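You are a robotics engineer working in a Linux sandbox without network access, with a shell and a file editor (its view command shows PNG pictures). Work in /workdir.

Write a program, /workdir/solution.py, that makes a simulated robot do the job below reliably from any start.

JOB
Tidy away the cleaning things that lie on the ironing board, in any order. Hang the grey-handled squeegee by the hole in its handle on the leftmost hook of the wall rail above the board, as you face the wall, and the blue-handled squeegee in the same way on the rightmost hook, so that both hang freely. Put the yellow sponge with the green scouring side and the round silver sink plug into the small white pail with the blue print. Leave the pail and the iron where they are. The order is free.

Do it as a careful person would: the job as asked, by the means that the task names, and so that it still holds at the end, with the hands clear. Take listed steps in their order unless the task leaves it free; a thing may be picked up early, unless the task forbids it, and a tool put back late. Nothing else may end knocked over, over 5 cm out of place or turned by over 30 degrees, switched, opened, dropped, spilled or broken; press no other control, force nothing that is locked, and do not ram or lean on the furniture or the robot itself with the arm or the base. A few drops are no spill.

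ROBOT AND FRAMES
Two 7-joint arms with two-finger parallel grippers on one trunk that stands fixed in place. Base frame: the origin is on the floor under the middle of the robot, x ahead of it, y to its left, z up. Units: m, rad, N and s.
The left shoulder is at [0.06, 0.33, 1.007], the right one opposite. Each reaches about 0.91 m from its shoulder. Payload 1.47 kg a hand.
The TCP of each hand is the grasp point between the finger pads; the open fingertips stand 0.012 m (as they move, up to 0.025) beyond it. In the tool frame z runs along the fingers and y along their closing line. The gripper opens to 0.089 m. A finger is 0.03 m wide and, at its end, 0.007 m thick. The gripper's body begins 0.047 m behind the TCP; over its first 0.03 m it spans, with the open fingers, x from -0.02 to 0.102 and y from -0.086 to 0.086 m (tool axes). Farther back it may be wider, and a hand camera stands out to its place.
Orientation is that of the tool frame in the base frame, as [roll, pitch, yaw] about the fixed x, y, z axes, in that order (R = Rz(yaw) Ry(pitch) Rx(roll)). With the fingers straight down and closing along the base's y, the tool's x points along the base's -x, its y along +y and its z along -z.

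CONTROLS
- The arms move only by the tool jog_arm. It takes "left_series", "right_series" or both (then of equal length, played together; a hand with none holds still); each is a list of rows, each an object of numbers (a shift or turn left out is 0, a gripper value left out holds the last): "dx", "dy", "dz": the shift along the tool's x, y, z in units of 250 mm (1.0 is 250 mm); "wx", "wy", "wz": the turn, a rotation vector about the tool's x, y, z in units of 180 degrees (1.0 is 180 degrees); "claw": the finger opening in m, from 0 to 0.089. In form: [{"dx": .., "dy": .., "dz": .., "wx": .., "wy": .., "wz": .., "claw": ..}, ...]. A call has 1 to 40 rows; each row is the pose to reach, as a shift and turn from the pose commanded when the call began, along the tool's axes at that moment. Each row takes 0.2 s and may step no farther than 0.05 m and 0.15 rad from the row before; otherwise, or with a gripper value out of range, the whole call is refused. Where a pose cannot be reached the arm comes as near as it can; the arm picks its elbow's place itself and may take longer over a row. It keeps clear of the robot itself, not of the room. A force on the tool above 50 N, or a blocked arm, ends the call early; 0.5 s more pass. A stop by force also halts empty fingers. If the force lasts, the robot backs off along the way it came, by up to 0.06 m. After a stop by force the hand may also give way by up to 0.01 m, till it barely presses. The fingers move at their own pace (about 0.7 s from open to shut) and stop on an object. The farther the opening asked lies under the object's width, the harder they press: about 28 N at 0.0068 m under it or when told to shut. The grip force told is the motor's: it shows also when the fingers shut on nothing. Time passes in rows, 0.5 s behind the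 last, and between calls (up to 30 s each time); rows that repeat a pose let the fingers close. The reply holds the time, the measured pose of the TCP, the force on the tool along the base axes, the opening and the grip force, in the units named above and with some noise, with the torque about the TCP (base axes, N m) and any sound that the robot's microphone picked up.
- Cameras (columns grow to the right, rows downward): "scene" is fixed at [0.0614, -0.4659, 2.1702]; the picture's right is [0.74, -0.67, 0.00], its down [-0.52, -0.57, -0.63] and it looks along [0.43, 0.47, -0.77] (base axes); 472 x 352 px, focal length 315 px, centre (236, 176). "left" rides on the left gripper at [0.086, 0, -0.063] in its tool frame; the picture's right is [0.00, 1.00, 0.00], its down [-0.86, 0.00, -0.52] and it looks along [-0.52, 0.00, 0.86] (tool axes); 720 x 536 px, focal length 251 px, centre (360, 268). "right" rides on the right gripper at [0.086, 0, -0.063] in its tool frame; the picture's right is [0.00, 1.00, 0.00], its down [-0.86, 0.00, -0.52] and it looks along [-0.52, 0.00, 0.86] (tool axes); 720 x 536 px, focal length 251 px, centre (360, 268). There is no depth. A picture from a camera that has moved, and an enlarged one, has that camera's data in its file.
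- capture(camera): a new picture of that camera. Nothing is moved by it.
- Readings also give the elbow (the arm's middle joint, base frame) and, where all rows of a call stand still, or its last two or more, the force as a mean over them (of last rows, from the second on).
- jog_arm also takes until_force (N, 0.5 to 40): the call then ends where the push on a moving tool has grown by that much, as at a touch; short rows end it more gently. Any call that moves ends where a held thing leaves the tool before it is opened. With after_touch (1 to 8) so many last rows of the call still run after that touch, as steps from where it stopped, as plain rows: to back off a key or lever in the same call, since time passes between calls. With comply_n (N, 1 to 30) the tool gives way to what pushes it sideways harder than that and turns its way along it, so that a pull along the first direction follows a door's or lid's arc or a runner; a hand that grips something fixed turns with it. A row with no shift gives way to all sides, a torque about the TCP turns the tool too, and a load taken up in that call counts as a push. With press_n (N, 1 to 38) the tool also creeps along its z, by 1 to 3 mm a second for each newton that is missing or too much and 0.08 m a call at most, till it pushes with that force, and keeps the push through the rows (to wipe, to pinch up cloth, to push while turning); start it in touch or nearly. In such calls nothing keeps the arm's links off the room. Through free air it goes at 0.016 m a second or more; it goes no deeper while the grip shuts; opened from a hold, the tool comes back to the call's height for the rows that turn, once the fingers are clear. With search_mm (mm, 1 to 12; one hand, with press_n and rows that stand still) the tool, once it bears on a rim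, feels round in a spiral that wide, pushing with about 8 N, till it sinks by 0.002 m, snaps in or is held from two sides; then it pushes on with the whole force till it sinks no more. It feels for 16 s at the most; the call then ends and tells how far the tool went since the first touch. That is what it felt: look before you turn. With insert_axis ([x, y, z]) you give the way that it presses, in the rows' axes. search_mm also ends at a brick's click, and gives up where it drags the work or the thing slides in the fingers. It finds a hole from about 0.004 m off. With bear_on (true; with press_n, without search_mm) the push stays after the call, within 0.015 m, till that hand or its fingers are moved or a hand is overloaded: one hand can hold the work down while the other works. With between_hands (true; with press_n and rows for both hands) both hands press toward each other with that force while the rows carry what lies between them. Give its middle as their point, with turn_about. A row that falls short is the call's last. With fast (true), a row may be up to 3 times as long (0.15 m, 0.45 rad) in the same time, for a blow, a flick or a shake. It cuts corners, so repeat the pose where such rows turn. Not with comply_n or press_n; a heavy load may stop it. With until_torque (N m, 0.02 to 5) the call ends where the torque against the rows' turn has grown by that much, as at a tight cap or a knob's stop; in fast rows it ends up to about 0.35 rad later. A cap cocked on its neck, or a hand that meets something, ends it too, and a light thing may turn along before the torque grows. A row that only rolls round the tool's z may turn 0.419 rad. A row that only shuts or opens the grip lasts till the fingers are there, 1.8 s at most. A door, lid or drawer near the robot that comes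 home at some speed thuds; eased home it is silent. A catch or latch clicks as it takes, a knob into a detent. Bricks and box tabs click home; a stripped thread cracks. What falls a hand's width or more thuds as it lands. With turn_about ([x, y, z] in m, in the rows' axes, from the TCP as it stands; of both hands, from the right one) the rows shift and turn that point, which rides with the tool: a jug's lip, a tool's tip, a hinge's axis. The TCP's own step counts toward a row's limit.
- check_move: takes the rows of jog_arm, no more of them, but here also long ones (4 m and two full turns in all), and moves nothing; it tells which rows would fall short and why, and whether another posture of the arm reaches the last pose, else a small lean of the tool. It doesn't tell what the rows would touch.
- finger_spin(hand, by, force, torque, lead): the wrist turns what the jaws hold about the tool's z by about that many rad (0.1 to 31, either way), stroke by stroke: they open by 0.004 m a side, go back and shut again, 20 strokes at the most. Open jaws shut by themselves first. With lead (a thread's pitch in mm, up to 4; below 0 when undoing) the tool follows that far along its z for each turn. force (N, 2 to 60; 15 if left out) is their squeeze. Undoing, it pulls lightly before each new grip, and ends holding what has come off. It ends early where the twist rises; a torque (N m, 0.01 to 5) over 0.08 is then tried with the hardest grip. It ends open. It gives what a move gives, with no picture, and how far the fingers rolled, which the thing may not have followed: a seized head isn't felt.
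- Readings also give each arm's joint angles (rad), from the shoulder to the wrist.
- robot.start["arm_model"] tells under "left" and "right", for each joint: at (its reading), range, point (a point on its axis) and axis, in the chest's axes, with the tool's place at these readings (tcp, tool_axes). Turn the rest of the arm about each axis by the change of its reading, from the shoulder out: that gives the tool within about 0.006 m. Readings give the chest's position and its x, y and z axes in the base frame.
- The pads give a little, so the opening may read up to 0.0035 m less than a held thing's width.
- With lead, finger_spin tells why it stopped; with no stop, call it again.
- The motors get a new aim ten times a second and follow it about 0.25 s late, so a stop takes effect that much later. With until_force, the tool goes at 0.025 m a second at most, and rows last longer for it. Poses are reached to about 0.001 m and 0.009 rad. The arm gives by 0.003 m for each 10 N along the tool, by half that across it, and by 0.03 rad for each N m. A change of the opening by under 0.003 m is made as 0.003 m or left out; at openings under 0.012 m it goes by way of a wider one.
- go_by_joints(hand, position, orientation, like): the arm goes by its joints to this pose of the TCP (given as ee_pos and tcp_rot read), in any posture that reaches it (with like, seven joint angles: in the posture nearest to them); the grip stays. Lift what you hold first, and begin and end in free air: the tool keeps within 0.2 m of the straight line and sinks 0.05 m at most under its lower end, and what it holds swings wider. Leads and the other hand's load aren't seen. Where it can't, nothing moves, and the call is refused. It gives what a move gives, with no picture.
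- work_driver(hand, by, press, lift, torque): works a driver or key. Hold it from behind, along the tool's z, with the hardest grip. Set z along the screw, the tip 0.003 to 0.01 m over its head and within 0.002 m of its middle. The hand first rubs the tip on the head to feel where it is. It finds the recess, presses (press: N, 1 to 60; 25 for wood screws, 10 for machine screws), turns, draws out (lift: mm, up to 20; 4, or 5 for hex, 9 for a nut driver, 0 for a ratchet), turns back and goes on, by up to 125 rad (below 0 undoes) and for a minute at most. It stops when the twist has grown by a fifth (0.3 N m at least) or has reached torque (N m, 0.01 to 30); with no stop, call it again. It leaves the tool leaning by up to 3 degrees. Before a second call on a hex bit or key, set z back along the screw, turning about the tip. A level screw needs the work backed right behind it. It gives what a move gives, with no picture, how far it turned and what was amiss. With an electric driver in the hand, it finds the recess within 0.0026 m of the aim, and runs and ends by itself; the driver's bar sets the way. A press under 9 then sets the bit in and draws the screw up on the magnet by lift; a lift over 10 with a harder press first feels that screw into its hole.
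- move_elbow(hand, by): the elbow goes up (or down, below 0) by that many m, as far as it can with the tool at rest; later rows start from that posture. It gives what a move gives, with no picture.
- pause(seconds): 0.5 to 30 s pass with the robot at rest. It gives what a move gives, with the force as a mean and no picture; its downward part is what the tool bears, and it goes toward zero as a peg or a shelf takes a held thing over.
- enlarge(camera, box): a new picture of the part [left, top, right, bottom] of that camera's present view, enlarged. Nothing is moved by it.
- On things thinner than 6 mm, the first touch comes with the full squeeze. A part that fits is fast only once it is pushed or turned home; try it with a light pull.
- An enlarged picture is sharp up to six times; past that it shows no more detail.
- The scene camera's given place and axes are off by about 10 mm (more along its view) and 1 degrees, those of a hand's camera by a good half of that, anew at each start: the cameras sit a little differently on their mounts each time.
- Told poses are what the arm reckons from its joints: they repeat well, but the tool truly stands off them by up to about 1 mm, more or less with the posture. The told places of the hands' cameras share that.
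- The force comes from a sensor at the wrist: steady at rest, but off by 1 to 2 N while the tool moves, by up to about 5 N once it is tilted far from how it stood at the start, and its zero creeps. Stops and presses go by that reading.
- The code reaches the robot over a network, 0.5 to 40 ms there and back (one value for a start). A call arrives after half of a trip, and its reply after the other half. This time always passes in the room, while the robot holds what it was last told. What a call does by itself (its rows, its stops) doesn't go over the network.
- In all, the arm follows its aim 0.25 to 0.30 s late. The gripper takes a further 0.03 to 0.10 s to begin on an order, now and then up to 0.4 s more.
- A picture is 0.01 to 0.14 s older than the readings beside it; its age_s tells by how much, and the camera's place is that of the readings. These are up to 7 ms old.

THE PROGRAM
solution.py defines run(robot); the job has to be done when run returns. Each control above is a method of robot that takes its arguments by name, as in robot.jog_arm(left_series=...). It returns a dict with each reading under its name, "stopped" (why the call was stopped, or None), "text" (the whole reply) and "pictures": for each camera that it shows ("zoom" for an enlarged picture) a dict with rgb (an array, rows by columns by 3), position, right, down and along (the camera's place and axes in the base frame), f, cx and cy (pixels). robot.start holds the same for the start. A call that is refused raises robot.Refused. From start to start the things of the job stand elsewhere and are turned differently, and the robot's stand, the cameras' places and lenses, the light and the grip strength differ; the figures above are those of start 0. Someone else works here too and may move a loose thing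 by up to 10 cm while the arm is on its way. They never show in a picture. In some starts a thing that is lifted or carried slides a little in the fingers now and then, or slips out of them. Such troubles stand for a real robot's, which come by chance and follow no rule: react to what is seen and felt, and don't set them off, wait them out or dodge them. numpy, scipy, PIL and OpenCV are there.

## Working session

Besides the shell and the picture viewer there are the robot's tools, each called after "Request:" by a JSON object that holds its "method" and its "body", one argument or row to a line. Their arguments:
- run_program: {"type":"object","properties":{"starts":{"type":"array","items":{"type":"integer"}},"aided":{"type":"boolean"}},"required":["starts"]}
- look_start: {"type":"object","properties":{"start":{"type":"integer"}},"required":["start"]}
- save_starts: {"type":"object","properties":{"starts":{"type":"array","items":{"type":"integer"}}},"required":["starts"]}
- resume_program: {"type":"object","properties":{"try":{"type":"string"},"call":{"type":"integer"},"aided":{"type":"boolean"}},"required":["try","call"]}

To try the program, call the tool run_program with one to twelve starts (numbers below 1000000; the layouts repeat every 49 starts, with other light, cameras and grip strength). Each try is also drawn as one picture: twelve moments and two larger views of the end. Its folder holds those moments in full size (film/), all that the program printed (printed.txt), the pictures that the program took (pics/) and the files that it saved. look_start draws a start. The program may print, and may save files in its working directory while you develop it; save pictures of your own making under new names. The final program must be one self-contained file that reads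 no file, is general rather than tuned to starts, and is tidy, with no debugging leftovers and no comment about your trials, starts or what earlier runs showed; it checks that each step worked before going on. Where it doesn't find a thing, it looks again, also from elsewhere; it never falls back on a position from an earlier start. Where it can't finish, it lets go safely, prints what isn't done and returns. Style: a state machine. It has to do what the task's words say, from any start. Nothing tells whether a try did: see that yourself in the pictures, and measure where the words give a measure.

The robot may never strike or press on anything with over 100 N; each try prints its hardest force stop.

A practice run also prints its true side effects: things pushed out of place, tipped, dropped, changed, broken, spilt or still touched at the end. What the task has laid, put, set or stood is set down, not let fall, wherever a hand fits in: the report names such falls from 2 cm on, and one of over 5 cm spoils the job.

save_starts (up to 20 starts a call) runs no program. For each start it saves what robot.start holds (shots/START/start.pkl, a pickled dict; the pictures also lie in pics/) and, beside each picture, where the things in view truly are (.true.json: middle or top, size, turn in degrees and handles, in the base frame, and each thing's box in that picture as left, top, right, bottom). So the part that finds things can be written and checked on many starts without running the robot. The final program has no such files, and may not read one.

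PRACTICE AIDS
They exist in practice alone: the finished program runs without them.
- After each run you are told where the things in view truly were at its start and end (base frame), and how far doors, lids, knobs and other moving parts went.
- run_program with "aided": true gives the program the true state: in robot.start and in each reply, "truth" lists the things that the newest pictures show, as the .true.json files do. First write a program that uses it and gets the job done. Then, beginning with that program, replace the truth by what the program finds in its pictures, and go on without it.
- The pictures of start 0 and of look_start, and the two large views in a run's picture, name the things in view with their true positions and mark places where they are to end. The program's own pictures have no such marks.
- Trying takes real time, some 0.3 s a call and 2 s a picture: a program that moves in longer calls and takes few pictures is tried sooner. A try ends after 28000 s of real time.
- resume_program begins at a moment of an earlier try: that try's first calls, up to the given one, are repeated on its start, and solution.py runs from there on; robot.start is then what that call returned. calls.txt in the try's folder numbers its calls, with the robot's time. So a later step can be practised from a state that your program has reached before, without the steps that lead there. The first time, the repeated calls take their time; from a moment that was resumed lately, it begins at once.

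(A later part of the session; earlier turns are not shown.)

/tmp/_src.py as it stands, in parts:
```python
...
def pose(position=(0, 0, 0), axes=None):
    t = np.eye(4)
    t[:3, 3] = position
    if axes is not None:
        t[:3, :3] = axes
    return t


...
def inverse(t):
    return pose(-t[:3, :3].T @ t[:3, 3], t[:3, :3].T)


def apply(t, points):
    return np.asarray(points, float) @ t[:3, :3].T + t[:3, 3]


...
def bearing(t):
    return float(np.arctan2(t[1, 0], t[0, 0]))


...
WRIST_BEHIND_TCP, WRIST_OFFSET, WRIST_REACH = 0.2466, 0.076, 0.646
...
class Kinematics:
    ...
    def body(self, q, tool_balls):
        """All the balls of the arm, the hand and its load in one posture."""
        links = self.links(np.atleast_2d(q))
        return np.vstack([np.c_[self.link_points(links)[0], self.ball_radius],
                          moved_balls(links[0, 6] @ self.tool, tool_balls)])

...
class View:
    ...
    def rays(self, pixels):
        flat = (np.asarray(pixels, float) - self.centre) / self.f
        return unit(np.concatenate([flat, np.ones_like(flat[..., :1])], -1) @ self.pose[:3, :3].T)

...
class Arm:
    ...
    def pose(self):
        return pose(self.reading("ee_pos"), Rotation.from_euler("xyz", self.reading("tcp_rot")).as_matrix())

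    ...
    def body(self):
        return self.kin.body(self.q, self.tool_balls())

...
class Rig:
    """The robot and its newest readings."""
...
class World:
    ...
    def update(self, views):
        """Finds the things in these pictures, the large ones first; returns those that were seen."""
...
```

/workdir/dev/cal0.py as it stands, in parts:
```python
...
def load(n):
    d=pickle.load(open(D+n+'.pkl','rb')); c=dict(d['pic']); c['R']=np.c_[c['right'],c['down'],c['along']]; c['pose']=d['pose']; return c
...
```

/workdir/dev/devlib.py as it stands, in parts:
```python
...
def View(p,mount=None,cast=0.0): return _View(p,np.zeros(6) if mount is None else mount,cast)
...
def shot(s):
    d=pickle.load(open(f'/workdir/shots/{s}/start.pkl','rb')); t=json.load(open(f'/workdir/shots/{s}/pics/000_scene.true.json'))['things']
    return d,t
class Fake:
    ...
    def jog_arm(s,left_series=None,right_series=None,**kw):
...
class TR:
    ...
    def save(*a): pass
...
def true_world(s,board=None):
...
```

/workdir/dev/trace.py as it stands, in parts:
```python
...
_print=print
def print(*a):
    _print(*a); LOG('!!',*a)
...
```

```bash
cd /workdir && ls dev runs | head -150 && cat dev/mk.sh dev/trace.py dev/ed.py dev/devlib.py dev/e8.py
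```

```text
dev:
aview.py
b_plug.py
b_sq.py
base1.py
bench.py
boards.pkl
cal0.py
cal1.py
corridor.py
devlib.py
droop.py
e1.py
e2.py
e3.py
e3_head.py
e4.py
e5.py
e6.py
e7.py
e8.py
ed.py
exp_common.py
fakerun.py
grid.py
gview.py
hkprof.py
joints.py
joints2.py
joints3.py
joints4.py
kin0.py
kin1.py
lib0.py
meas1.py
meas2.py
meas3.py
meas4.py
meas5.py
mk.sh
mont.py
mounts.py
nulltest.py
ortho1.py
peek.py
peek2.py
reach.py
summ.py
t1.py
t10.py
t2.py
t3.py
t4.py
t5.py
t6.py
t7.py
t8.py
t9.py
t_board.py
t_calsim.py
t_h2.py
t_h3.py
t_h4.py
t_h5.py
t_h6.py
t_handle.py
t_hook.py
t_plan.py
t_plug.py
t_plug2.py
t_room.py
trace.py
v2.py
vh.py
vr.py
vs.py
vv.py

runs:
004_start0
005_start22
006_start22
006_start39
007_start22
008_start39
009_start39
010_start39
011_start39
012_start39
013_start39
014_start39
015_start39
016_start39
017_start39
018_start39
019_start39
020_start18
020_start19
020_start23
020_start30
020_start41
020_start8
021_start39
021_start6
022_start39
023_start18
023_start30
023_start39
023_start6
024_start6
025_start6
026_start18
026_start30
026_start39
026_start6
027_start19
027_start30
027_start6
028_start18
028_start6
029_start6
030_start18
030_start19
030_start30
030_start6
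031_start107
031_start120
031_start121
031_start124
031_start131
031_start132
031_start139
031_start141
031_start143
031_start144
032_start132
#!/bin/bash
# experiment build: parts + tracing + optional script
cd /workdir; cat parts/p[1-9]*.py dev/trace.py $1 > solution.py


# ---- development only
import pickle
np.set_printoptions(precision=4,suppress=True,linewidth=200)
class TR:
    tag='start'; n=0; rig=None
    def save(name,x): pickle.dump(x,open(name+'.pkl','wb'))
    def state(job,st):
        TR.tag=st.__name__; TR.job=job
        p=job.plan
        extra=(p.thing.name,p.arm.hand,'lean %.0f'%np.degrees(np.arctan2(p.grip.pose[2,0],abs(p.grip.pose[2,2]))),'cost %.1f'%p.cost,'shift' if p.place is not None else '') if TR.tag=='approach' else ()
        LOG('>',TR.tag,'t=%.0f'%job.rig.readings['clock'],'call',TR.calls,*extra)
    def found(th,q,frame,n):
        LOG('    found',th.name,'q%.2f'%q,frame[:2,3].round(4),'%.0f'%np.degrees(bearing(frame)),'searched' if n>1 else '')
    calls=0
    def jogged(arm,pred,plan,n):
        d=posture_distance(arm.q,pred); LOG('    jog',n,'pred %.2f plan %.2f'%(d,posture_distance(arm.q,plan)),*((pred.round(2),arm.q.round(2)) if d>0.2 else ()))
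def LOG(*a):
    with open('log.txt','a') as f: _print(*a,file=f)
_print=print
def print(*a):
    _print(*a); LOG('!!',*a)
_note=Rig.note
def _noted(self,reply):
    TR.calls+=1
    if reply.get('stopped'): LOG('   stopped:',reply['stopped'])
    if 'heard' in reply.get('text','') or 'sound' in reply.get('text',''): LOG('   text:',[l for l in reply['text'].split('\n') if 'heard' in l or 'sound' in l])
    return _note(self,reply)
Rig.note=_noted
def note(*a): LOG('  #',*a)
_view=Arm.view
def _traced(self,picture):
    v=_view(self,picture); TR.n+=1
    TR.save(f'v{TR.n:03d}_{TR.tag}_{self.hand}',dict(rgb=cv2.imencode('.png',v.rgb)[1],told=v.told,f=v.f,centre=v.centre,mount=self.mount,cast=self.cast,tool=self.pose,gap=self.gap,
        other=self.other.body() if hasattr(self.rig,'arms') else NO_LOAD,truth=self.rig.readings.get('truth'),held=getattr(getattr(TR,'job',None),'held',None)))
    LOG('    view',TR.n)
    return v
Arm.view=_traced

_call=Arm.call
def _called(self,control,**a):
    if 'like' not in a: return _call(self,control,**a)
    q0=self.q; t0=self.rig.readings['clock']; like=np.array(a['like']); rec=dict(hand=self.hand,q0=q0,like=like,other=self.other.q,gap=self.gap)
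    try: r=_call(self,control,**a); rec.update(q=self.q,dt=self.rig.readings['clock']-t0,stopped=r)
    except Trouble as t:
        rec.update(refused=str(t)); LOG('   JOINT refused',q0,like); raise
    finally:
        with open('joints.pkl','ab') as f: pickle.dump(rec,f)
    if posture_distance(self.q,like)>0.35 and not r: LOG('   JOINT off %.2f'%posture_distance(self.q,like),'dt %.1f'%rec['dt'],q0,like,self.q)
    return r
Arm.call=_called
class Ed:
    def __init__(s,name):
        import glob; s.p=glob.glob(f'/workdir/parts/{name}*')[0] if not name.startswith('/') else name; s.s=open(s.p).read()
    def rep(s,a,b):
        assert s.s.count(a)==1,(s.s.count(a),a); s.s=s.s.replace(a,b); open(s.p,'w').write(s.s); return s
    def cut(s,a,b,new):
        assert s.s.count(a)==1,(s.s.count(a),a); i=s.s.index(a); j=len(s.s) if b is None else s.s.index(b,i+1); s.s=s.s[:i]+new+s.s[j:]; open(s.p,'w').write(s.s); return s
import sys,glob,pickle,json,time,os
sys.path.insert(0,'/workdir/dev')
from mont import mont
src=''.join(open(f).read() for f in sorted(glob.glob('/workdir/parts/p[1-9]*.py')))+'\nnp.set_printoptions(precision=4,suppress=True,linewidth=200)\nfrom PIL import Image\n'
open('/tmp/_src.py','w').write(src)
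exec(compile(src,'/tmp/_src.py','exec'))
_View=View
def View(p,mount=None,cast=0.0): return _View(p,np.zeros(6) if mount is None else mount,cast)
def loadv(path,mount=None):
    d=pickle.load(open(path,'rb')); t=d['told']
    v=View(dict(rgb=d['rgb'],position=t[:3,3],right=t[:3,0],along=t[:3,2],f=d['f'],cx=d['centre'][0],cy=d['centre'][1]),d.get('mount') if mount is None else mount); v.extra=d['extra']; v.tool=d.get('tool'); v.clear=d.get('clear',v.clear); return v
def shot(s):
    d=pickle.load(open(f'/workdir/shots/{s}/start.pkl','rb')); t=json.load(open(f'/workdir/shots/{s}/pics/000_scene.true.json'))['things']
    return d,t
class Fake:
    class Refused(Exception): pass
    def __init__(s,start,truth=None):
        s.start=dict(start); s.start['truth']=truth; s.kin={h:Kinematics(start,h) for h in HANDS}; s.q={h:s.kin[h].rest.copy() for h in HANDS}; s.gap={h:0.089 for h in HANDS}; s.calls=0; s.travelled=0; s.log=[]
        s.cam={h:inverse(s.kin[h].tool)@View(start['pictures'][h]).told for h in HANDS}
    def rep(s):
        s.calls+=1; r=dict(stopped=None,pictures={},clock=0,truth=s.start['truth'])
        for h in HANDS:
            T=s.kin[h].tool_pose(s.q[h])[0]; r[h+'_ee_pos']=T[:3,3].tolist(); r[h+'_tcp_rot']=Rotation.from_matrix(T[:3,:3]).as_euler('xyz').tolist()
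            r[h+'_joint angles']=s.q[h].tolist(); r[h+'_finger_gap']=s.gap[h]; r[h+'_ft_force']=[0,0,0]; r[h+'_ft_torque']=[0,0,0]
        return r
    def jog_arm(s,left_series=None,right_series=None,**kw):
        for h,rows in(('left',left_series),('right',right_series)):
            if not rows: continue
            T0=s.kin[h].tool_pose(s.q[h])[0]
            for r in rows:
                T=T0@twist(np.array([r.get(k,0) for k in('dx','dy','dz','wx','wy','wz')])*[.25,.25,.25,np.pi,np.pi,np.pi])
                q,ok=s.kin[h].solve(T,s.q[h][None],15,0.0); s.q[h]=q[0]
                if not ok[0]: print('fake: row short',h)
                if 'claw' in r: s.gap[h]=max(r['claw'],0.027)
        return s.rep()
    def go_by_joints(s,hand,position,orientation,like):
        s.travelled+=np.linalg.norm((s.q[hand]-like)*JOINT_WEIGHTS); s.q[hand]=np.array(like); return s.rep()
    def pause(s,seconds): return s.rep()
    def pic(s,h):
        T=s.kin[h].tool_pose(s.q[h])[0]@s.cam[h]; return dict(s.start['pictures'][h],position=T[:3,3],right=T[:3,0],down=T[:3,1],along=T[:3,2])
    def capture(s,camera): return dict(s.rep(),pictures={camera:s.pic(camera)})
    def enlarge(s,camera,box): return dict(s.rep(),pictures={'zoom':s.pic(camera)})

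def alltruth(s):
    T={}
    for cam in('scene','left','right'):
        for x in json.load(open(f'/workdir/shots/{s}/pics/000_{cam}.true.json'))['things']:
            T.setdefault(x['name'],{})[tuple(x.get('centre',x.get('top')))]=x
    return {k:list(v.values()) for k,v in T.items()}
def startviews(d):
    out=[]
    for h in HANDS:
        T=pose(d[h+'_ee_pos'],Rotation.from_euler('xyz',d[h+'_tcp_rot']).as_matrix())
        out.append(View(d['pictures'][h]).hide(moved_balls(T,hand_balls(0.089)[:-3])))
    return out
def draw(view,outline,frame,im=None,col=(255,0,0)):
    im=view.rgb.copy() if im is None else im
    p=apply(frame,outline.points); side=unit(np.cross(p-view.eye,outline.tangents@frame[:3,:3].T))
    for u in view.project(p+side*outline.bulges[:,None]):
        if np.abs(u).max()<5000: cv2.circle(im,(int(u[0]),int(u[1])),1,col,-1)
    return im

def note(*a): print('  #',*a)
def lv(path,mount=None,cast=None):
    d=pickle.load(open(path,'rb')); t=d['told']
    v=View(dict(rgb=cv2.imdecode(d['rgb'],1),position=t[:3,3],right=t[:3,0],along=t[:3,2],f=d['f'],cx=d['centre'][0],cy=d['centre'][1]),d['mount'] if mount is None else mount,d['cast'] if cast is None else cast)
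    v.tool=d['tool']; v.truth=d['truth']; v.gap=d['gap']; v.name=os.path.basename(path)
    [v.hide_hull(apply(v.tool,h)) for h in finger_hulls(d['gap'])]; v.hide(d['other']); v.clear[int(v.centre[1]+0.95*v.f):]=0; return v
class TR:
    def found(*a): pass
    def save(*a): pass
    def jogged(*a): pass
def true_world(s,board=None):
    T=alltruth(s); b=pickle.load(open('/workdir/dev/boards.pkl','rb'))[s].copy(); b[2,3]=0.879; w=World(b)
    L=T.get('left laundry hook rail hook'); R=T.get('right laundry hook rail hook')
    yaw=np.radians((L or R)[0]['yaw']+90); l=np.array(L[0]['top']) if L else np.array(R[0]['top'])+0.5*heading(yaw+np.pi/2)
    w.rail=level(l,yaw)
    for th,n in((w.pail,'yogurt pail'),(w.plug,'plug'),(w.sponge,'sponge')): x=T[n][0]; th.frame=level([*x['centre'][:2],.879],np.radians(x['yaw']))
    sq=sorted(T['squeegee'],key=lambda x:-apply(inverse(b),x['centre'])[1])
    for th,x in zip(w.things[2:],sq): th.frame=level([*x['centre'][:2],.893],np.radians(x['yaw']-90))@pose([0.078,0,0])
    return w

def run(robot):
    rig=Rig(robot); a=rig.arms['right']
    def show(n):
        T=a.pose; k=a.kin; wrist=T[:3,3]-WRIST_BEHIND_TCP*T[:3,2]-k.shoulder
        r=np.hypot(np.linalg.norm(np.cross(wrist,T[:3,2]))-WRIST_OFFSET,wrist@T[:3,2])
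        print(n,T[:3,3].round(4),'q4 %.3f'%a.q[3],'r %.4f'%r,[l[:330] for l in rig.readings['text'].split('\n') if not l.startswith(('left_','right_','clock','chest'))][:2] if n!='start' else '')
    def up(d,**o):
        v=a.pose[:3,:3].T@(d*Z)/0.25; rig.note(robot.jog_arm(right_series=[dict(dx=v[0],dy=v[1],dz=v[2])],**o)); show(d)
    show('start')
    for d in (0.02,0.01,0.005,0.004,0.004,0.004,-0.004,-0.004,-0.004,-0.004,-0.004,0.04,-0.01,-0.01,-0.01,-0.01): up(d)
```

```bash
cd /workdir && cat dev/bench.py dev/b_sq.py dev/b_plug.py dev/t_plan.py; nproc; free -g
```

```text
from devlib import *
def cases(pattern=('03[0-9]',)):
    """(run, views, world, names of things that still lie at their true start place)"""
    for r in sorted(sum((glob.glob(f'runs/{p}_start*') for p in pattern),[])):
        s=int(r.split('start')[1]); log=open(r+'/log.txt').read().split('\n')
        if s==139: continue
        w=true_world(s%49); fresh={t.name for t in w.things}|{'pail'}; cur=None; buf=[]; st=None
        z=[l for l in log if '# calibration' in l][-1].split(']')[0].split()[-1]; w.board[2,3]=float(z)/1e3
        for t in w.things+[w.pail]: t.frame[2,3]+=w.board[2,3]-0.879
        for l in log:
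            if l.startswith('>'):
                st=l.split()[1]; buf=[]
                if st=='approach': cur=[t.name for t in w.things if t.name in l][0]
                if st=='grasp': fresh.discard(cur)
            if l.strip().startswith('view'): buf.append(int(l.split()[1]))
            if 'found pail' in l and st in('survey','align') and buf and len(fresh)>1:
                yield s,buf,st,cur,[lv(glob.glob(f'{r}/v{n:03d}*')[0]) for n in buf],w,set(fresh); buf=[]
def hide_pail(V,w):
    for v in V: v.hide_hull(apply(w.pail.frame,np.vstack([PAIL.points,PAIL_SHAPE.marks*[1,1,0]])))
def on_board(w,f):
    x,y,_=apply(inverse(w.board),f); return min(np.interp(-y,BOARD_ALONG,BOARD_HALF_WIDTH)-abs(x),-y)
from bench import *
H=Outline(0.007,(HANDLE_EDGE,0.008,3),(HOLE_RIM,0,0.8)); B=Outline(0.007,*BLADE_EDGES); R=[]
for s,ns,st,cur,V,w,fresh in cases():
    th=w.things[2]
    if th.name not in fresh: continue
    hide_pail(V,w)
    def rec(kind,q,f): R.append((kind,s,ns[-1],q,SQUEEGEE.share_seen(V,f),H.quality(V,f,.0012),H.share_seen(V,f),H.score(V,f[None],.0012)[0],st=='survey',th.moved_from(f),on_board(w,apply(f,-0.1*X)),cur==th.name and st=='align'))
    q,_,f=th.rate(V,th.shape,th.frame,[]); rec(0,q,f)
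    for q,_,f in th.search(V,w.board,BOARD_AREA,[]): rec(1 if th.moved_from(f)<0.02 else 2,q,f)
R=np.array(R,float); np.save('/tmp/sq.npy',R); np.set_printoptions(precision=2,threshold=9999)

F=R[(R[:,0]==2)&(R[:,3]>0.15)]; print('false\n',F[np.argsort(-F[:,7])][:14,1:])
T=R[(R[:,0]==0)&(R[:,6]>0.8)&(R[:,1]!=132)]; print(len(T),'true\n',T[np.argsort(T[:,7])][:8,1:]); print(T[T[:,8]==1][:,[3,5,7]].T)
from bench import *
R=[]; K=Outline(0.003,(ring(0.006,0.022,12),0.004,1)); K2=Outline(0.003,(ring(0.006,0.019,12),0.0045,1))
def qs(o,V,f,wd):
    sh=np.vstack([np.zeros(3),np.random.default_rng(0).normal(size=(24,3))*6*wd]); s=o.score(V,np.array([pose(x)@f for x in sh]),wd); return s[0],np.median(s[1:])
def sym(V,f):
    "share of the brightness variance that is explained by the radius"
    out=[];wt=[]
    rr=np.arange(0.012,0.046,0.0015); P=np.array([apply(f,ring(r,np.interp(r,[0.01,0.027,0.0335,0.036],[0.011,0.007,0.004,0.002]),36)) for r in rr])
    for v in V:
        px=v.project(P); ok=v.sees(px)
        if ok.mean()<0.7: continue
        g=v.sample(v.shades(0.7),px).mean(-1); g=np.diff(g,axis=0); m=ok[1:]&ok[:-1]; g=g*m
        out.append((g.sum(1)**2/np.maximum(m.sum(1),1)).sum()/(g**2).sum())
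    return max(out,default=0)
for s,ns,st,cur,V,w,fresh in cases():
    th=w.plug; hide_pail(V,w)
    if th.name not in fresh and st!='survey' and ns[-1]%3: continue
    others=[Balls(t.balls()) for t in w.things[1:] if t.name in fresh]
    def rec(kind,q,f): R.append((kind,s,ns[-1],q,PLUG.share_seen(V,f),on_board(w,f[:3,3]),st=='survey',*qs(PLUG,V,f,.0012),*qs(K,V,f,.0012),*qs(K,V,f,.002),*qs(K2,V,f,.0012),sym(V,f)))
    if th.name in fresh and not(s==124 and ns[-1]>20):
        q,_,f=th.rate(V,th.shape,th.frame,[]); rec(0,q,f)
    for q,_,f in th.search(V,w.board,BOARD_AREA,others):
        if q>0.05 and not (s==124 and th.name in fresh and ns[-1]>20): rec(1 if np.linalg.norm((f-th.frame)[:2,3])<0.03 else 2,q,f)
R=np.array(R,float); np.save('/tmp/pl.npy',R); np.set_printoptions(precision=2,threshold=9999)
F=R[(R[:,0]==2)&(R[:,5]>0.0)]; print(len(R[R[:,0]==0]),'false\n',F[np.argsort(-F[:,3])][:16,1:]); print(F[:,-2:].max(0))
T=R[(R[:,0]==0)&(R[:,4]>0.4)]; print(len(T),'true\n',T[np.argsort(T[:,3])][:12,1:])

for c in (7,9,11,13): print(c,'abs true',np.sort(T[T[:,4]>.65][:,c])[:4],'false',np.sort(F[F[:,3]>0.1][:,c])[-6:],'diff true',np.sort((T[:,c]-T[:,c+1])[T[:,4]>.65])[:4],np.sort((F[:,c]-F[:,c+1])[F[:,3]>0.1])[-6:])
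from devlib import *
for s in eval(sys.argv[1]):
    d,t=shot(s); rig=Rig(Fake(d,t)); w=true_world(s); out=f'{s:2d}'; t0=time.time(); shifts=0
    while shifts<4:
        todo=[th for th in w.things if not th.done]; plan=None; U={}
        if not todo: break
        for th in todo:
            if th is w.sponge and not w.plug.done: continue
            U[th]={a:useful_grips(w,a,th,0.07) for a in rig.arms.values()}; plan=plan_direct(w,th,U[th])
            if plan: break
        if not plan:
            for th in U:
                plan=plan_shift(w,th,U[th],rig.random)
                if plan: break
        if not plan: out+=' STUCK '+str([(th.name,[len(g) for g in U[th].values()]) for th in U]); break
        lean=np.degrees(np.arctan2(plan.grip.pose[2,0],abs(plan.grip.pose[2,2])))
        out+=' | %s%s %s %.0f c%.1f'%('SHIFT ' if plan.place is not None else '',plan.thing.name[:4],plan.arm.hand[0],lean,plan.cost)
        if plan.place is None: plan.thing.done=True; plan.thing.lying=False
        else: plan.thing.frame=plan.place; shifts+=1
    print(out,'%.0fs'%(time.time()-t0),flush=True)
2
               total        used        free      shared  buff/cache   available
Mem:               3           0           3           0           0           3
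Swap:              0           0           0
```

```bash
cd /workdir && cat > dev/e8.py <<'EOF'

def run(robot):
    R=dict(robot.start)
    def P(): return pose(R['right_ee_pos'],Rotation.from_euler('xyz',R['right_tcp_rot']).as_matrix())
    sh=np.array([0.06,-0.33,1.007])
    def show(n):
        T=P(); wrist=T[:3,3]-WRIST_BEHIND_TCP*T[:3,2]-sh
        r=np.hypot(np.linalg.norm(np.cross(wrist,T[:3,2]))-WRIST_OFFSET,wrist@T[:3,2])
        _print(n,T[:3,3].round(4),'q4 %.3f'%R['right_joint angles'][3],'r %.4f'%r,R.get('stopped'),[l[:400] for l in R['text'].split('\n') if not l.startswith(('left_','right_','clock','chest'))][:2] if n!='start' else '')
    def up(d,**o):
        v=P()[:3,:3].T@(d*Z)/0.25; R.update(robot.jog_arm(right_series=[dict(dx=v[0],dy=v[1],dz=v[2])],**o)); show(d)
    _print([k for k in R]); show('start')
    for d in (0.02,0.01,0.005,0.004,0.004,0.004,-0.004,-0.004,-0.004,-0.004,-0.004,0.04,-0.01,-0.01,-0.01,-0.01): up(d)
EOF
bash dev/mk.sh dev/e8.py
```

```text
(no output)
```

Request:
{"method": "resume_program", "body": {
  "try": "031_start132",
  "call": 211
}}

```text
start 132: the program ran to its end; ended at 359 s after 16 calls; force stops 0; side effects: squeegee is still touched; picture: runs/033_start132/film.png
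truly, at the start (base frame, m): plug middle [0.259, -0.13, 0.893], turned -90.0 degrees; yogurt pail middle [0.449, -0.05, 0.937], turned -90.0 degrees; squeegee middle [0.313, 0.223, 0.892], turned -63.0 degrees; left laundry hook rail hook top [0.79, 0.1, 1.555], turned -90.0 degrees; squeegee middle [0.379, -0.28, 0.892], turned -90.0 degrees; right laundry hook rail hook top [0.79, -0.4, 1.555], turned -90.0 degrees; sponge middle [0.245, -0.019, 0.895], turned -53.0 degrees; iron heat dial middle [0.394, 0.479, 0.939], turned to 0.0 degrees (shut 0.0, open 270.0); iron middle [0.379, 0.479, 0.936], turned 0.0 degrees; pail handle middle [0.402, -0.05, 0.949], turned to -0.0 degrees (shut 0.0, open 200.0); wool wash bottle middle [0.606, 0.557, 1.465], turned -117.0 degrees
truly, at the end (base frame, m): yogurt pail middle [0.449, -0.05, 0.937], turned -90.0 degrees; squeegee middle [0.313, 0.223, 0.892], turned -63.0 degrees; left laundry hook rail hook top [0.79, 0.1, 1.555], turned -90.0 degrees; squeegee middle [0.672, -0.399, 1.546], turned 91.0 degrees; sponge middle [0.453, -0.042, 0.921], turned -87.0 degrees; iron heat dial middle [0.394, 0.479, 0.939], turned to 0.0 degrees (shut 0.0, open 270.0); iron middle [0.379, 0.479, 0.936], turned 0.0 degrees
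truly, parts that move: iron heat dial turns from 0 (shut) to 270 (open) degrees: 0 at the start, 0 to 0 on the way, 0 at the end; pail handle turns from 0 (shut) to 200 (open) degrees: -0 at the start, -0 to -0 on the way, -0 at the end
0.6240 None 
0.02 [ 0.6535 -0.4014  1.5854] q4 0.691 r 0.6409 None ["right joints allow a turn about the tool's z of: [3.142, -3.142]"]
0.01 [ 0.6537 -0.4007  1.5934] q4 0.351 r 0.6482 None ["right joints allow a turn about the tool's z of: [0.0, 0.0]"]
0.005 [ 0.6532 -0.3995  1.5942] q4 0.389 r 0.6481 None ['right hand out of reach, approached as far as the arm can: row 1 (row 1: the arm is stretched; short by 0.007 m and 0.0 rad)', "right joints allow a turn about the tool's z of: [3.142, -3.142]"]
0.004 [ 0.6527 -0.4005  1.5948] q4 0.387 r 0.6481 None ['right hand out of reach, approached as far as the arm can: row 1 (row 1: the arm is stretched; short by 0.003 m and 0.0 rad)', "right joints allow a turn about the tool's z of: [3.142, -2.967]"]
0.004 [ 0.6514 -0.3999  1.5971] q4 0.386 r 0.6483 None ["right joints allow a turn about the tool's z of: [0.0, 0.0]"]
0.004 [ 0.6514 -0.3996  1.597 ] q4 0.386 r 0.6482 None ['right hand out of reach, approached as far as the arm can: row 1 (row 1: the arm is stretched; short by 0.006 m and 0.0 rad)', "right joints allow a turn about the tool's z of: [3.142, -2.967]"]
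-0.004 [ 0.6511 -0.3989  1.5932] q4 0.583 r 0.6451 None ["right joints allow a turn about the tool's z of: [3.142, -3.142]"]
-0.004 [ 0.6515 -0.3996  1.5891] q4 0.667 r 0.6419 None ["right joints allow a turn about the tool's z of: [3.142, -3.142]"]
-0.004 [ 0.6521 -0.3995  1.5843] q4 0.737 r 0.6382 None ["right joints allow a turn about the tool's z of: [3.142, -3.142]"]
-0.004 [ 0.6517 -0.3987  1.5803] q4 0.801 r 0.6346 None ["right joints allow a turn about the tool's z of: [3.142, -3.142]"]
-0.004 [ 0.652  -0.3999  1.5765] q4 0.845 r 0.6316 None ["right joints allow a turn about the tool's z of: [3.142, -3.316]"]
0.04 [ 0.6519 -0.3993  1.5959] q4 0.431 r 0.6479 None ['right hand out of reach, approached as far as the arm can: row 1 (row 1: the arm is stretched; short by 0.02 m and 0.0 rad)', "right joints allow a turn about the tool's z of: [2.967, -3.142]"]
-0.01 [ 0.652  -0.3985  1.5871] q4 0.700 r 0.6403 None ["right joints allow a turn about the tool's z of: [3.142, -3.142]"]
-0.01 [ 0.652  -0.3991  1.5764] q4 0.841 r 0.6315 None ["right joints allow a turn about the tool's z of: [3.142, -3.316]"]
-0.01 [ 0.651  -0.3991  1.5663] q4 0.949 r 0.6225 None ["right joints allow a turn about the tool's z of: [3.142, -3.316]"]
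-0.01 [ 0.6513 -0.3986  1.5564] q4 1.035 r 0.6143 None ["right joints allow a turn about the tool's z of: [3.142, -3.316]"]
```

```bash
cd /workdir && cat dev/t_room.py dev/fakerun.py dev/mont.py; python3 - <<'EOF'
import sys; sys.path.insert(0,'dev')
from devlib import *
ims=[np.array(Image.open(f'shots/{s}/pics/000_scene.png').convert('RGB')) for s in (41,18,0,23,9,33)]
a=np.vstack([np.hstack(ims[:3]),np.hstack(ims[3:])]); Image.fromarray(a).save('view/a.png')
EOF
```

```text
from devlib import *
B={}
for s in range(49):
    d,t=shot(s); V=startviews(d); T=alltruth(s)
    c=BOARD.seek(V,pose(.88*Z),[0,-.3],[1.1,.9],.012,np.radians(np.arange(-60,61,2)),1)
    b=BOARD.fit(V,c[0][1],[.015,.015,.01,0,0,.02],.004); B[s]=b
    L=T.get('left laundry hook rail hook'); R=T.get('right laundry hook rail hook')
    yaw=np.radians((L or R)[0]['yaw']+90); y=heading(yaw+np.pi/2)
    l=np.array(L[0]['top']) if L else np.array(R[0]['top'])+0.5*y
    ib=inverse(b)
    def f(n): return ' '.join('(%.2f %.2f %d)'%(*apply(ib,x['centre'])[:2],x['yaw']-np.degrees(yaw)) for x in T.get(n,[]))
    print(s,'b',b[:3,3].round(2),'%.0f'%np.degrees(yaw),'hook',apply(ib,l).round(2)[:2],'pail',f('yogurt pail'),'sq',f('squeegee'),'sp',f('sponge'),'pl',f('plug'))
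pickle.dump(B,open('dev/boards.pkl','wb'))
from devlib import *
import devlib
class TR:
    def save(*a): pass
exec(open(sys.argv[1]).read())
_lr=locate_rail
for s in eval(sys.argv[2]):
    d,t=shot(s); T=alltruth(s); f=Fake(d,t)
    L=T.get('left laundry hook rail hook'); R=T.get('right laundry hook rail hook')
    yaw=np.radians((L or R)[0]['yaw']+90); l=np.array(L[0]['top']) if L else np.array(R[0]['top'])+0.5*heading(yaw+np.pi/2)
    locate_rail=lambda V,b: level(l,yaw); calibrate=lambda V,p: None
    t0=time.time()
    try: run(f)
    except Trouble as e: print('TROUBLE',e)
    print(s,'calls',f.calls,'travel %.1f'%f.travelled,'%.1fs'%(time.time()-t0))
import sys
from PIL import Image,ImageDraw
def mont(files,out,cols,scale=1.0,labels=None):
    ims=[Image.open(f).convert('RGB') if isinstance(f,str) else Image.fromarray(f) for f in files]
    w=int(max(i.width for i in ims)*scale);h=int(max(i.height for i in ims)*scale)
    rows=(len(ims)+cols-1)//cols
    M=Image.new('RGB',(w*cols,h*rows))
    for k,i in enumerate(ims):
        i=i.resize((int(i.width*scale),int(i.height*scale)),Image.LANCZOS)
        if labels: ImageDraw.Draw(i).text((3,3),str(labels[k]),fill=(255,255,0))
        M.paste(i,((k%cols)*w,(k//cols)*h))
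    M.save(out)
if __name__=='__main__':
    mont(sys.argv[4:],sys.argv[1],int(sys.argv[2]),float(sys.argv[3]),[f[-28:] for f in sys.argv[4:]])
```

View /workdir/view/a.png

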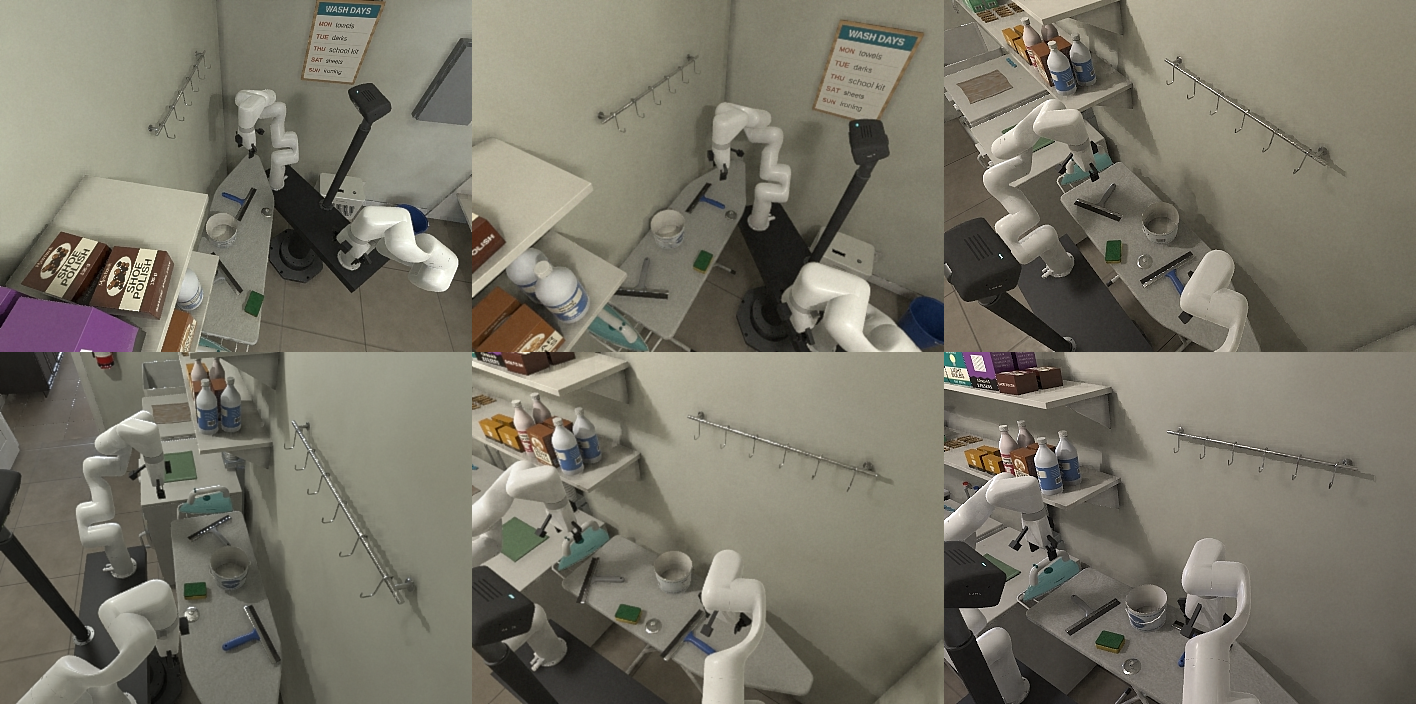

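```bash
cd /workdir && python3 - <<'EOF'
import sys; sys.path.insert(0,'dev')
from devlib import *
for s,px in ((41,(221,60)),(18,(728-472,50)),(9,(943-472,640-352))):
    d,t=shot(s); w=true_world(s); v=View(d['pictures']['scene']); r=v.rays(np.array(px,float)); ir=inverse(w.rail); e=apply(ir,v.eye); r=ir[:3,:3]@r
    p=e+r*(0.07-e[0])/r[0]; print(s,'corner in rail frame',p,'in board',apply(inverse(w.board)@w.rail,p))
R=[]
for s in range(49):
    d,t=shot(s); w=true_world(s); rig=Rig(Fake(d,t)); b=np.vstack([a.body() for a in rig.arms.values()])
    R.append([s,*apply(inverse(w.board),w.rail[:3,3]),(apply(inverse(w.board),b[:,:3])[:,1]-b[:,3]).min(),(apply(inverse(w.rail),b[:,:3])[:,1]-b[:,3]).min(),np.degrees(bearing(w.board))])
R=np.array(R); print(R.min(0),R.max(0)); print(R[np.argsort(R[:,4])[:6]])
EOF
```

```text
41 corner in rail frame [ 0.07   -1.1973 -0.3236] in board [ 0.2976 -1.7081  0.3524]
18 corner in rail frame [ 0.07   -0.941  -0.0831] in board [ 0.2047 -1.2722  0.5929]
9 corner in rail frame [ 0.07   -0.9312 -0.5101] in board [ 0.2954 -1.4104  0.1659]
[  0.       0.1445  -0.5106   0.676   -1.241   -0.9345 -44.8358] [48.      0.4331 -0.1694  0.676  -0.9495 -0.5941  0.8885]
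[[ 16.       0.2267  -0.3917   0.676   -1.241   -0.8437  -0.5539]
 [ 13.       0.2367  -0.4915   0.676   -1.2375  -0.7436  -0.202 ]
 [ 31.       0.2249  -0.4543   0.676   -1.2052  -0.744   -0.6749]
 [ 41.       0.231   -0.5106   0.676   -1.2015  -0.6916 -44.8358]
 [ 40.       0.2334  -0.4957   0.676   -1.1858  -0.6943   0.3851]
 [ 29.       0.2309  -0.4374   0.676   -1.1815  -0.7442   0.0083]]
```

```bash
cd /workdir && ls -la /tmp/sq.npy /tmp/pl.npy && python3 - <<'EOF'
import numpy as np
np.set_printoptions(precision=2,suppress=True,linewidth=200,threshold=9999)
R=np.load('/tmp/sq.npy')
print('kind s n q share Hq Hshare Hscore survey moved onboard target')
F=R[(R[:,0]==2)&(R[:,3]>0.13)&(R[:,10]>0.015)]; print('false\n',F[np.argsort(-np.minimum(F[:,3],F[:,7]-0.26))][:10,1:])
F=F[F[:,8]==1]; print('false survey\n',F[np.argsort(-np.minimum(F[:,3],F[:,7]-0.26))][:6,1:])
T=R[(R[:,0]==0)&(R[:,8]==1)]; print(T[:,[1,3,5,7]].T)
T=R[(R[:,0]==0)&(R[:,11]==1)]; print(T[:,[1,3,4,5,6,7]].T)
R=np.load('/tmp/pl.npy')
F=R[(R[:,0]==2)&(R[:,5]>0.015)]; print('plug false\n',F[np.argsort(-np.minimum(F[:,3],F[:,9]-.42))][:8,1:11])
T=R[(R[:,0]==0)&(R[:,6]==1)]; print(T[:,[1,3,4,9]].T)
EOF
```

```text
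-rw-r--r-- 1 agent agent  62080 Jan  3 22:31 /tmp/pl.npy
-rw-r--r-- 1 agent agent 149600 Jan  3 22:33 /tmp/sq.npy
kind s n q share Hq Hshare Hscore survey moved onboard target
false
 [[107.    30.     0.23   1.     0.09   1.     0.52   1.     0.56   0.04   0.  ]
 [131.    38.     0.22   1.     0.19   1.     0.5    0.     0.64   0.17   0.  ]
 [ 18.    36.     0.22   0.91   0.15   0.75   0.5    0.     0.02   0.13   1.  ]
 [143.    17.     0.22   1.     0.21   1.     0.53   0.     0.27   0.04   0.  ]
 [107.    32.     0.21   0.81   0.2    1.     0.6    0.     0.16   0.03   0.  ]
 [121.    30.     0.21   1.     0.21   1.     0.54   0.     0.02   0.14   1.  ]
 [107.    16.     0.2    1.     0.09   1.     0.5    1.     0.56   0.04   0.  ]
 [124.    27.     0.27   1.     0.09   1.     0.46   0.     0.04   0.15   0.  ]
 [ 18.    36.     0.25   0.86   0.11   0.64   0.46   0.     0.04   0.11   1.  ]
 [124.    28.     0.22   0.87   0.08   1.     0.46   0.     0.04   0.15   0.  ]]
false survey
 [[107.    30.     0.23   1.     0.09   1.     0.52   1.     0.56   0.04   0.  ]
 [107.    16.     0.2    1.     0.09   1.     0.5    1.     0.56   0.04   0.  ]
 [131.    30.     0.19   1.     0.04   1.     0.44   1.     0.28   0.05   0.  ]
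 [  6.    16.     0.17   1.     0.17   1.     0.59   1.     0.29   0.07   0.  ]
 [141.    37.     0.16   0.99   0.19   0.98   0.57   1.     0.02   0.12   0.  ]
 [141.    23.     0.16   1.     0.06   1.     0.45   1.     0.63   0.07   0.  ]]
[[ 18.    18.    19.    30.     6.   107.   107.   107.   120.   121.   124.   131.   131.   131.   132.   132.   141.   141.   141.   143.   144.   144.  ]
 [  0.33   0.3    0.33   0.34   0.25   0.31   0.3    0.27   0.31   0.26   0.34   0.27   0.25   0.27   0.36   0.32   0.28   0.29   0.37   0.37   0.36   0.23]
 [  0.19   0.14   0.18   0.17   0.11   0.19   0.16   0.18   0.18   0.16   0.17   0.11   0.12   0.13   0.16   0.13   0.19   0.19   0.27   0.16   0.22   0.16]
 [  0.55   0.51   0.54   0.53   0.49   0.55   0.52   0.53   0.52   0.51   0.55   0.52   0.52   0.53   0.57   0.5    0.55   0.56   0.64   0.56   0.59   0.55]]
[[ 18.    18.    19.    19.    30.    30.     6.     6.   107.   107.   107.   107.   120.   120.   120.   120.   121.   121.   121.   124.   124.   124.   131.   131.   131.   132.   132.   132.
  132.   132.   132.   141.   141.   141.   143.   143.   143.   144.   144.   144.   144.  ]
 [  0.32   0.35   0.31   0.31   0.33   0.37   0.27   0.25   0.     0.27   0.26   0.     0.31   0.34   0.32   0.29   0.37   0.39   0.37   0.13   0.11   0.08   0.21   0.2    0.15   0.36   0.35   0.08
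    0.     0.03   0.03   0.21   0.13   0.11   0.23   0.16   0.1    0.16   0.18   0.16   0.09]
 [  1.     1.     1.     1.     1.     1.     1.     1.     0.82   0.84   0.99   0.     1.     1.     1.     0.82   1.     1.     0.89   0.52   0.47   0.45   0.67   0.72   0.74   1.     1.     0.8
    0.61   0.61   0.54   0.63   0.49   0.41   0.62   0.56   0.48   0.73   0.52   0.51   0.43]
 [  0.16   0.22   0.2    0.25   0.26   0.32   0.12   0.19   0.16  -0.05   0.32   0.     0.27   0.21   0.33   0.39   0.22   0.33   0.23   0.2    0.16   0.26   0.2    0.2    0.26   0.16   0.25   0.
    0.01   0.01   0.     0.18   0.22   0.3    0.2    0.2    0.2    0.26   0.28   0.28   0.21]
 [  1.     1.     1.     1.     1.     1.     1.     1.     0.52   0.57   0.98   0.     1.     1.     1.     1.     1.     1.     0.72   1.     1.     1.     1.     1.     1.     1.     1.     1.
    0.47   0.95   1.     1.     1.     1.     1.     1.     1.     1.     1.     1.     1.  ]
 [  0.57   0.66   0.55   0.59   0.62   0.66   0.52   0.59   0.45   0.24   0.58   0.2    0.66   0.54   0.61   0.63   0.59   0.68   0.55   0.6    0.58   0.7    0.58   0.58   0.66   0.54   0.61   0.27
    0.19   0.2    0.2    0.6    0.63   0.71   0.6    0.59   0.63   0.63   0.61   0.62   0.58]]
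plug false
 [[121.    45.     0.11   1.     0.04   1.     0.49   0.38   0.53   0.36]
 [ 30.    27.     0.1    1.     0.04   0.     0.47   0.36   0.64   0.41]
 [121.    39.     0.12   1.     0.04   1.     0.5    0.38   0.52   0.32]
 [107.    18.     0.1    1.     0.07   0.     0.51   0.42   0.63   0.51]
 [121.    39.     0.09   1.     0.04   1.     0.49   0.4    0.52   0.34]
 [120.    19.     0.09   1.     0.18   0.     0.47   0.38   0.63   0.45]
 [132.    19.     0.09   1.     0.16   0.     0.41   0.33   0.66   0.42]
 [121.    45.     0.1    1.     0.04   1.     0.48   0.38   0.51   0.31]]
[[ 18.    19.    30.     6.   107.   120.   121.   124.   131.   132.   141.   143.   144.  ]
 [  0.2    0.25   0.23   0.22   0.21   0.18   0.25   0.2    0.21   0.21   0.21   0.26   0.23]
 [  1.     1.     1.     1.     1.     1.     1.     1.     1.     1.     1.     1.     1.  ]
 [  0.57   0.65   0.64   0.63   0.58   0.63   0.66   0.6    0.66   0.64   0.58   0.67   0.69]]
```

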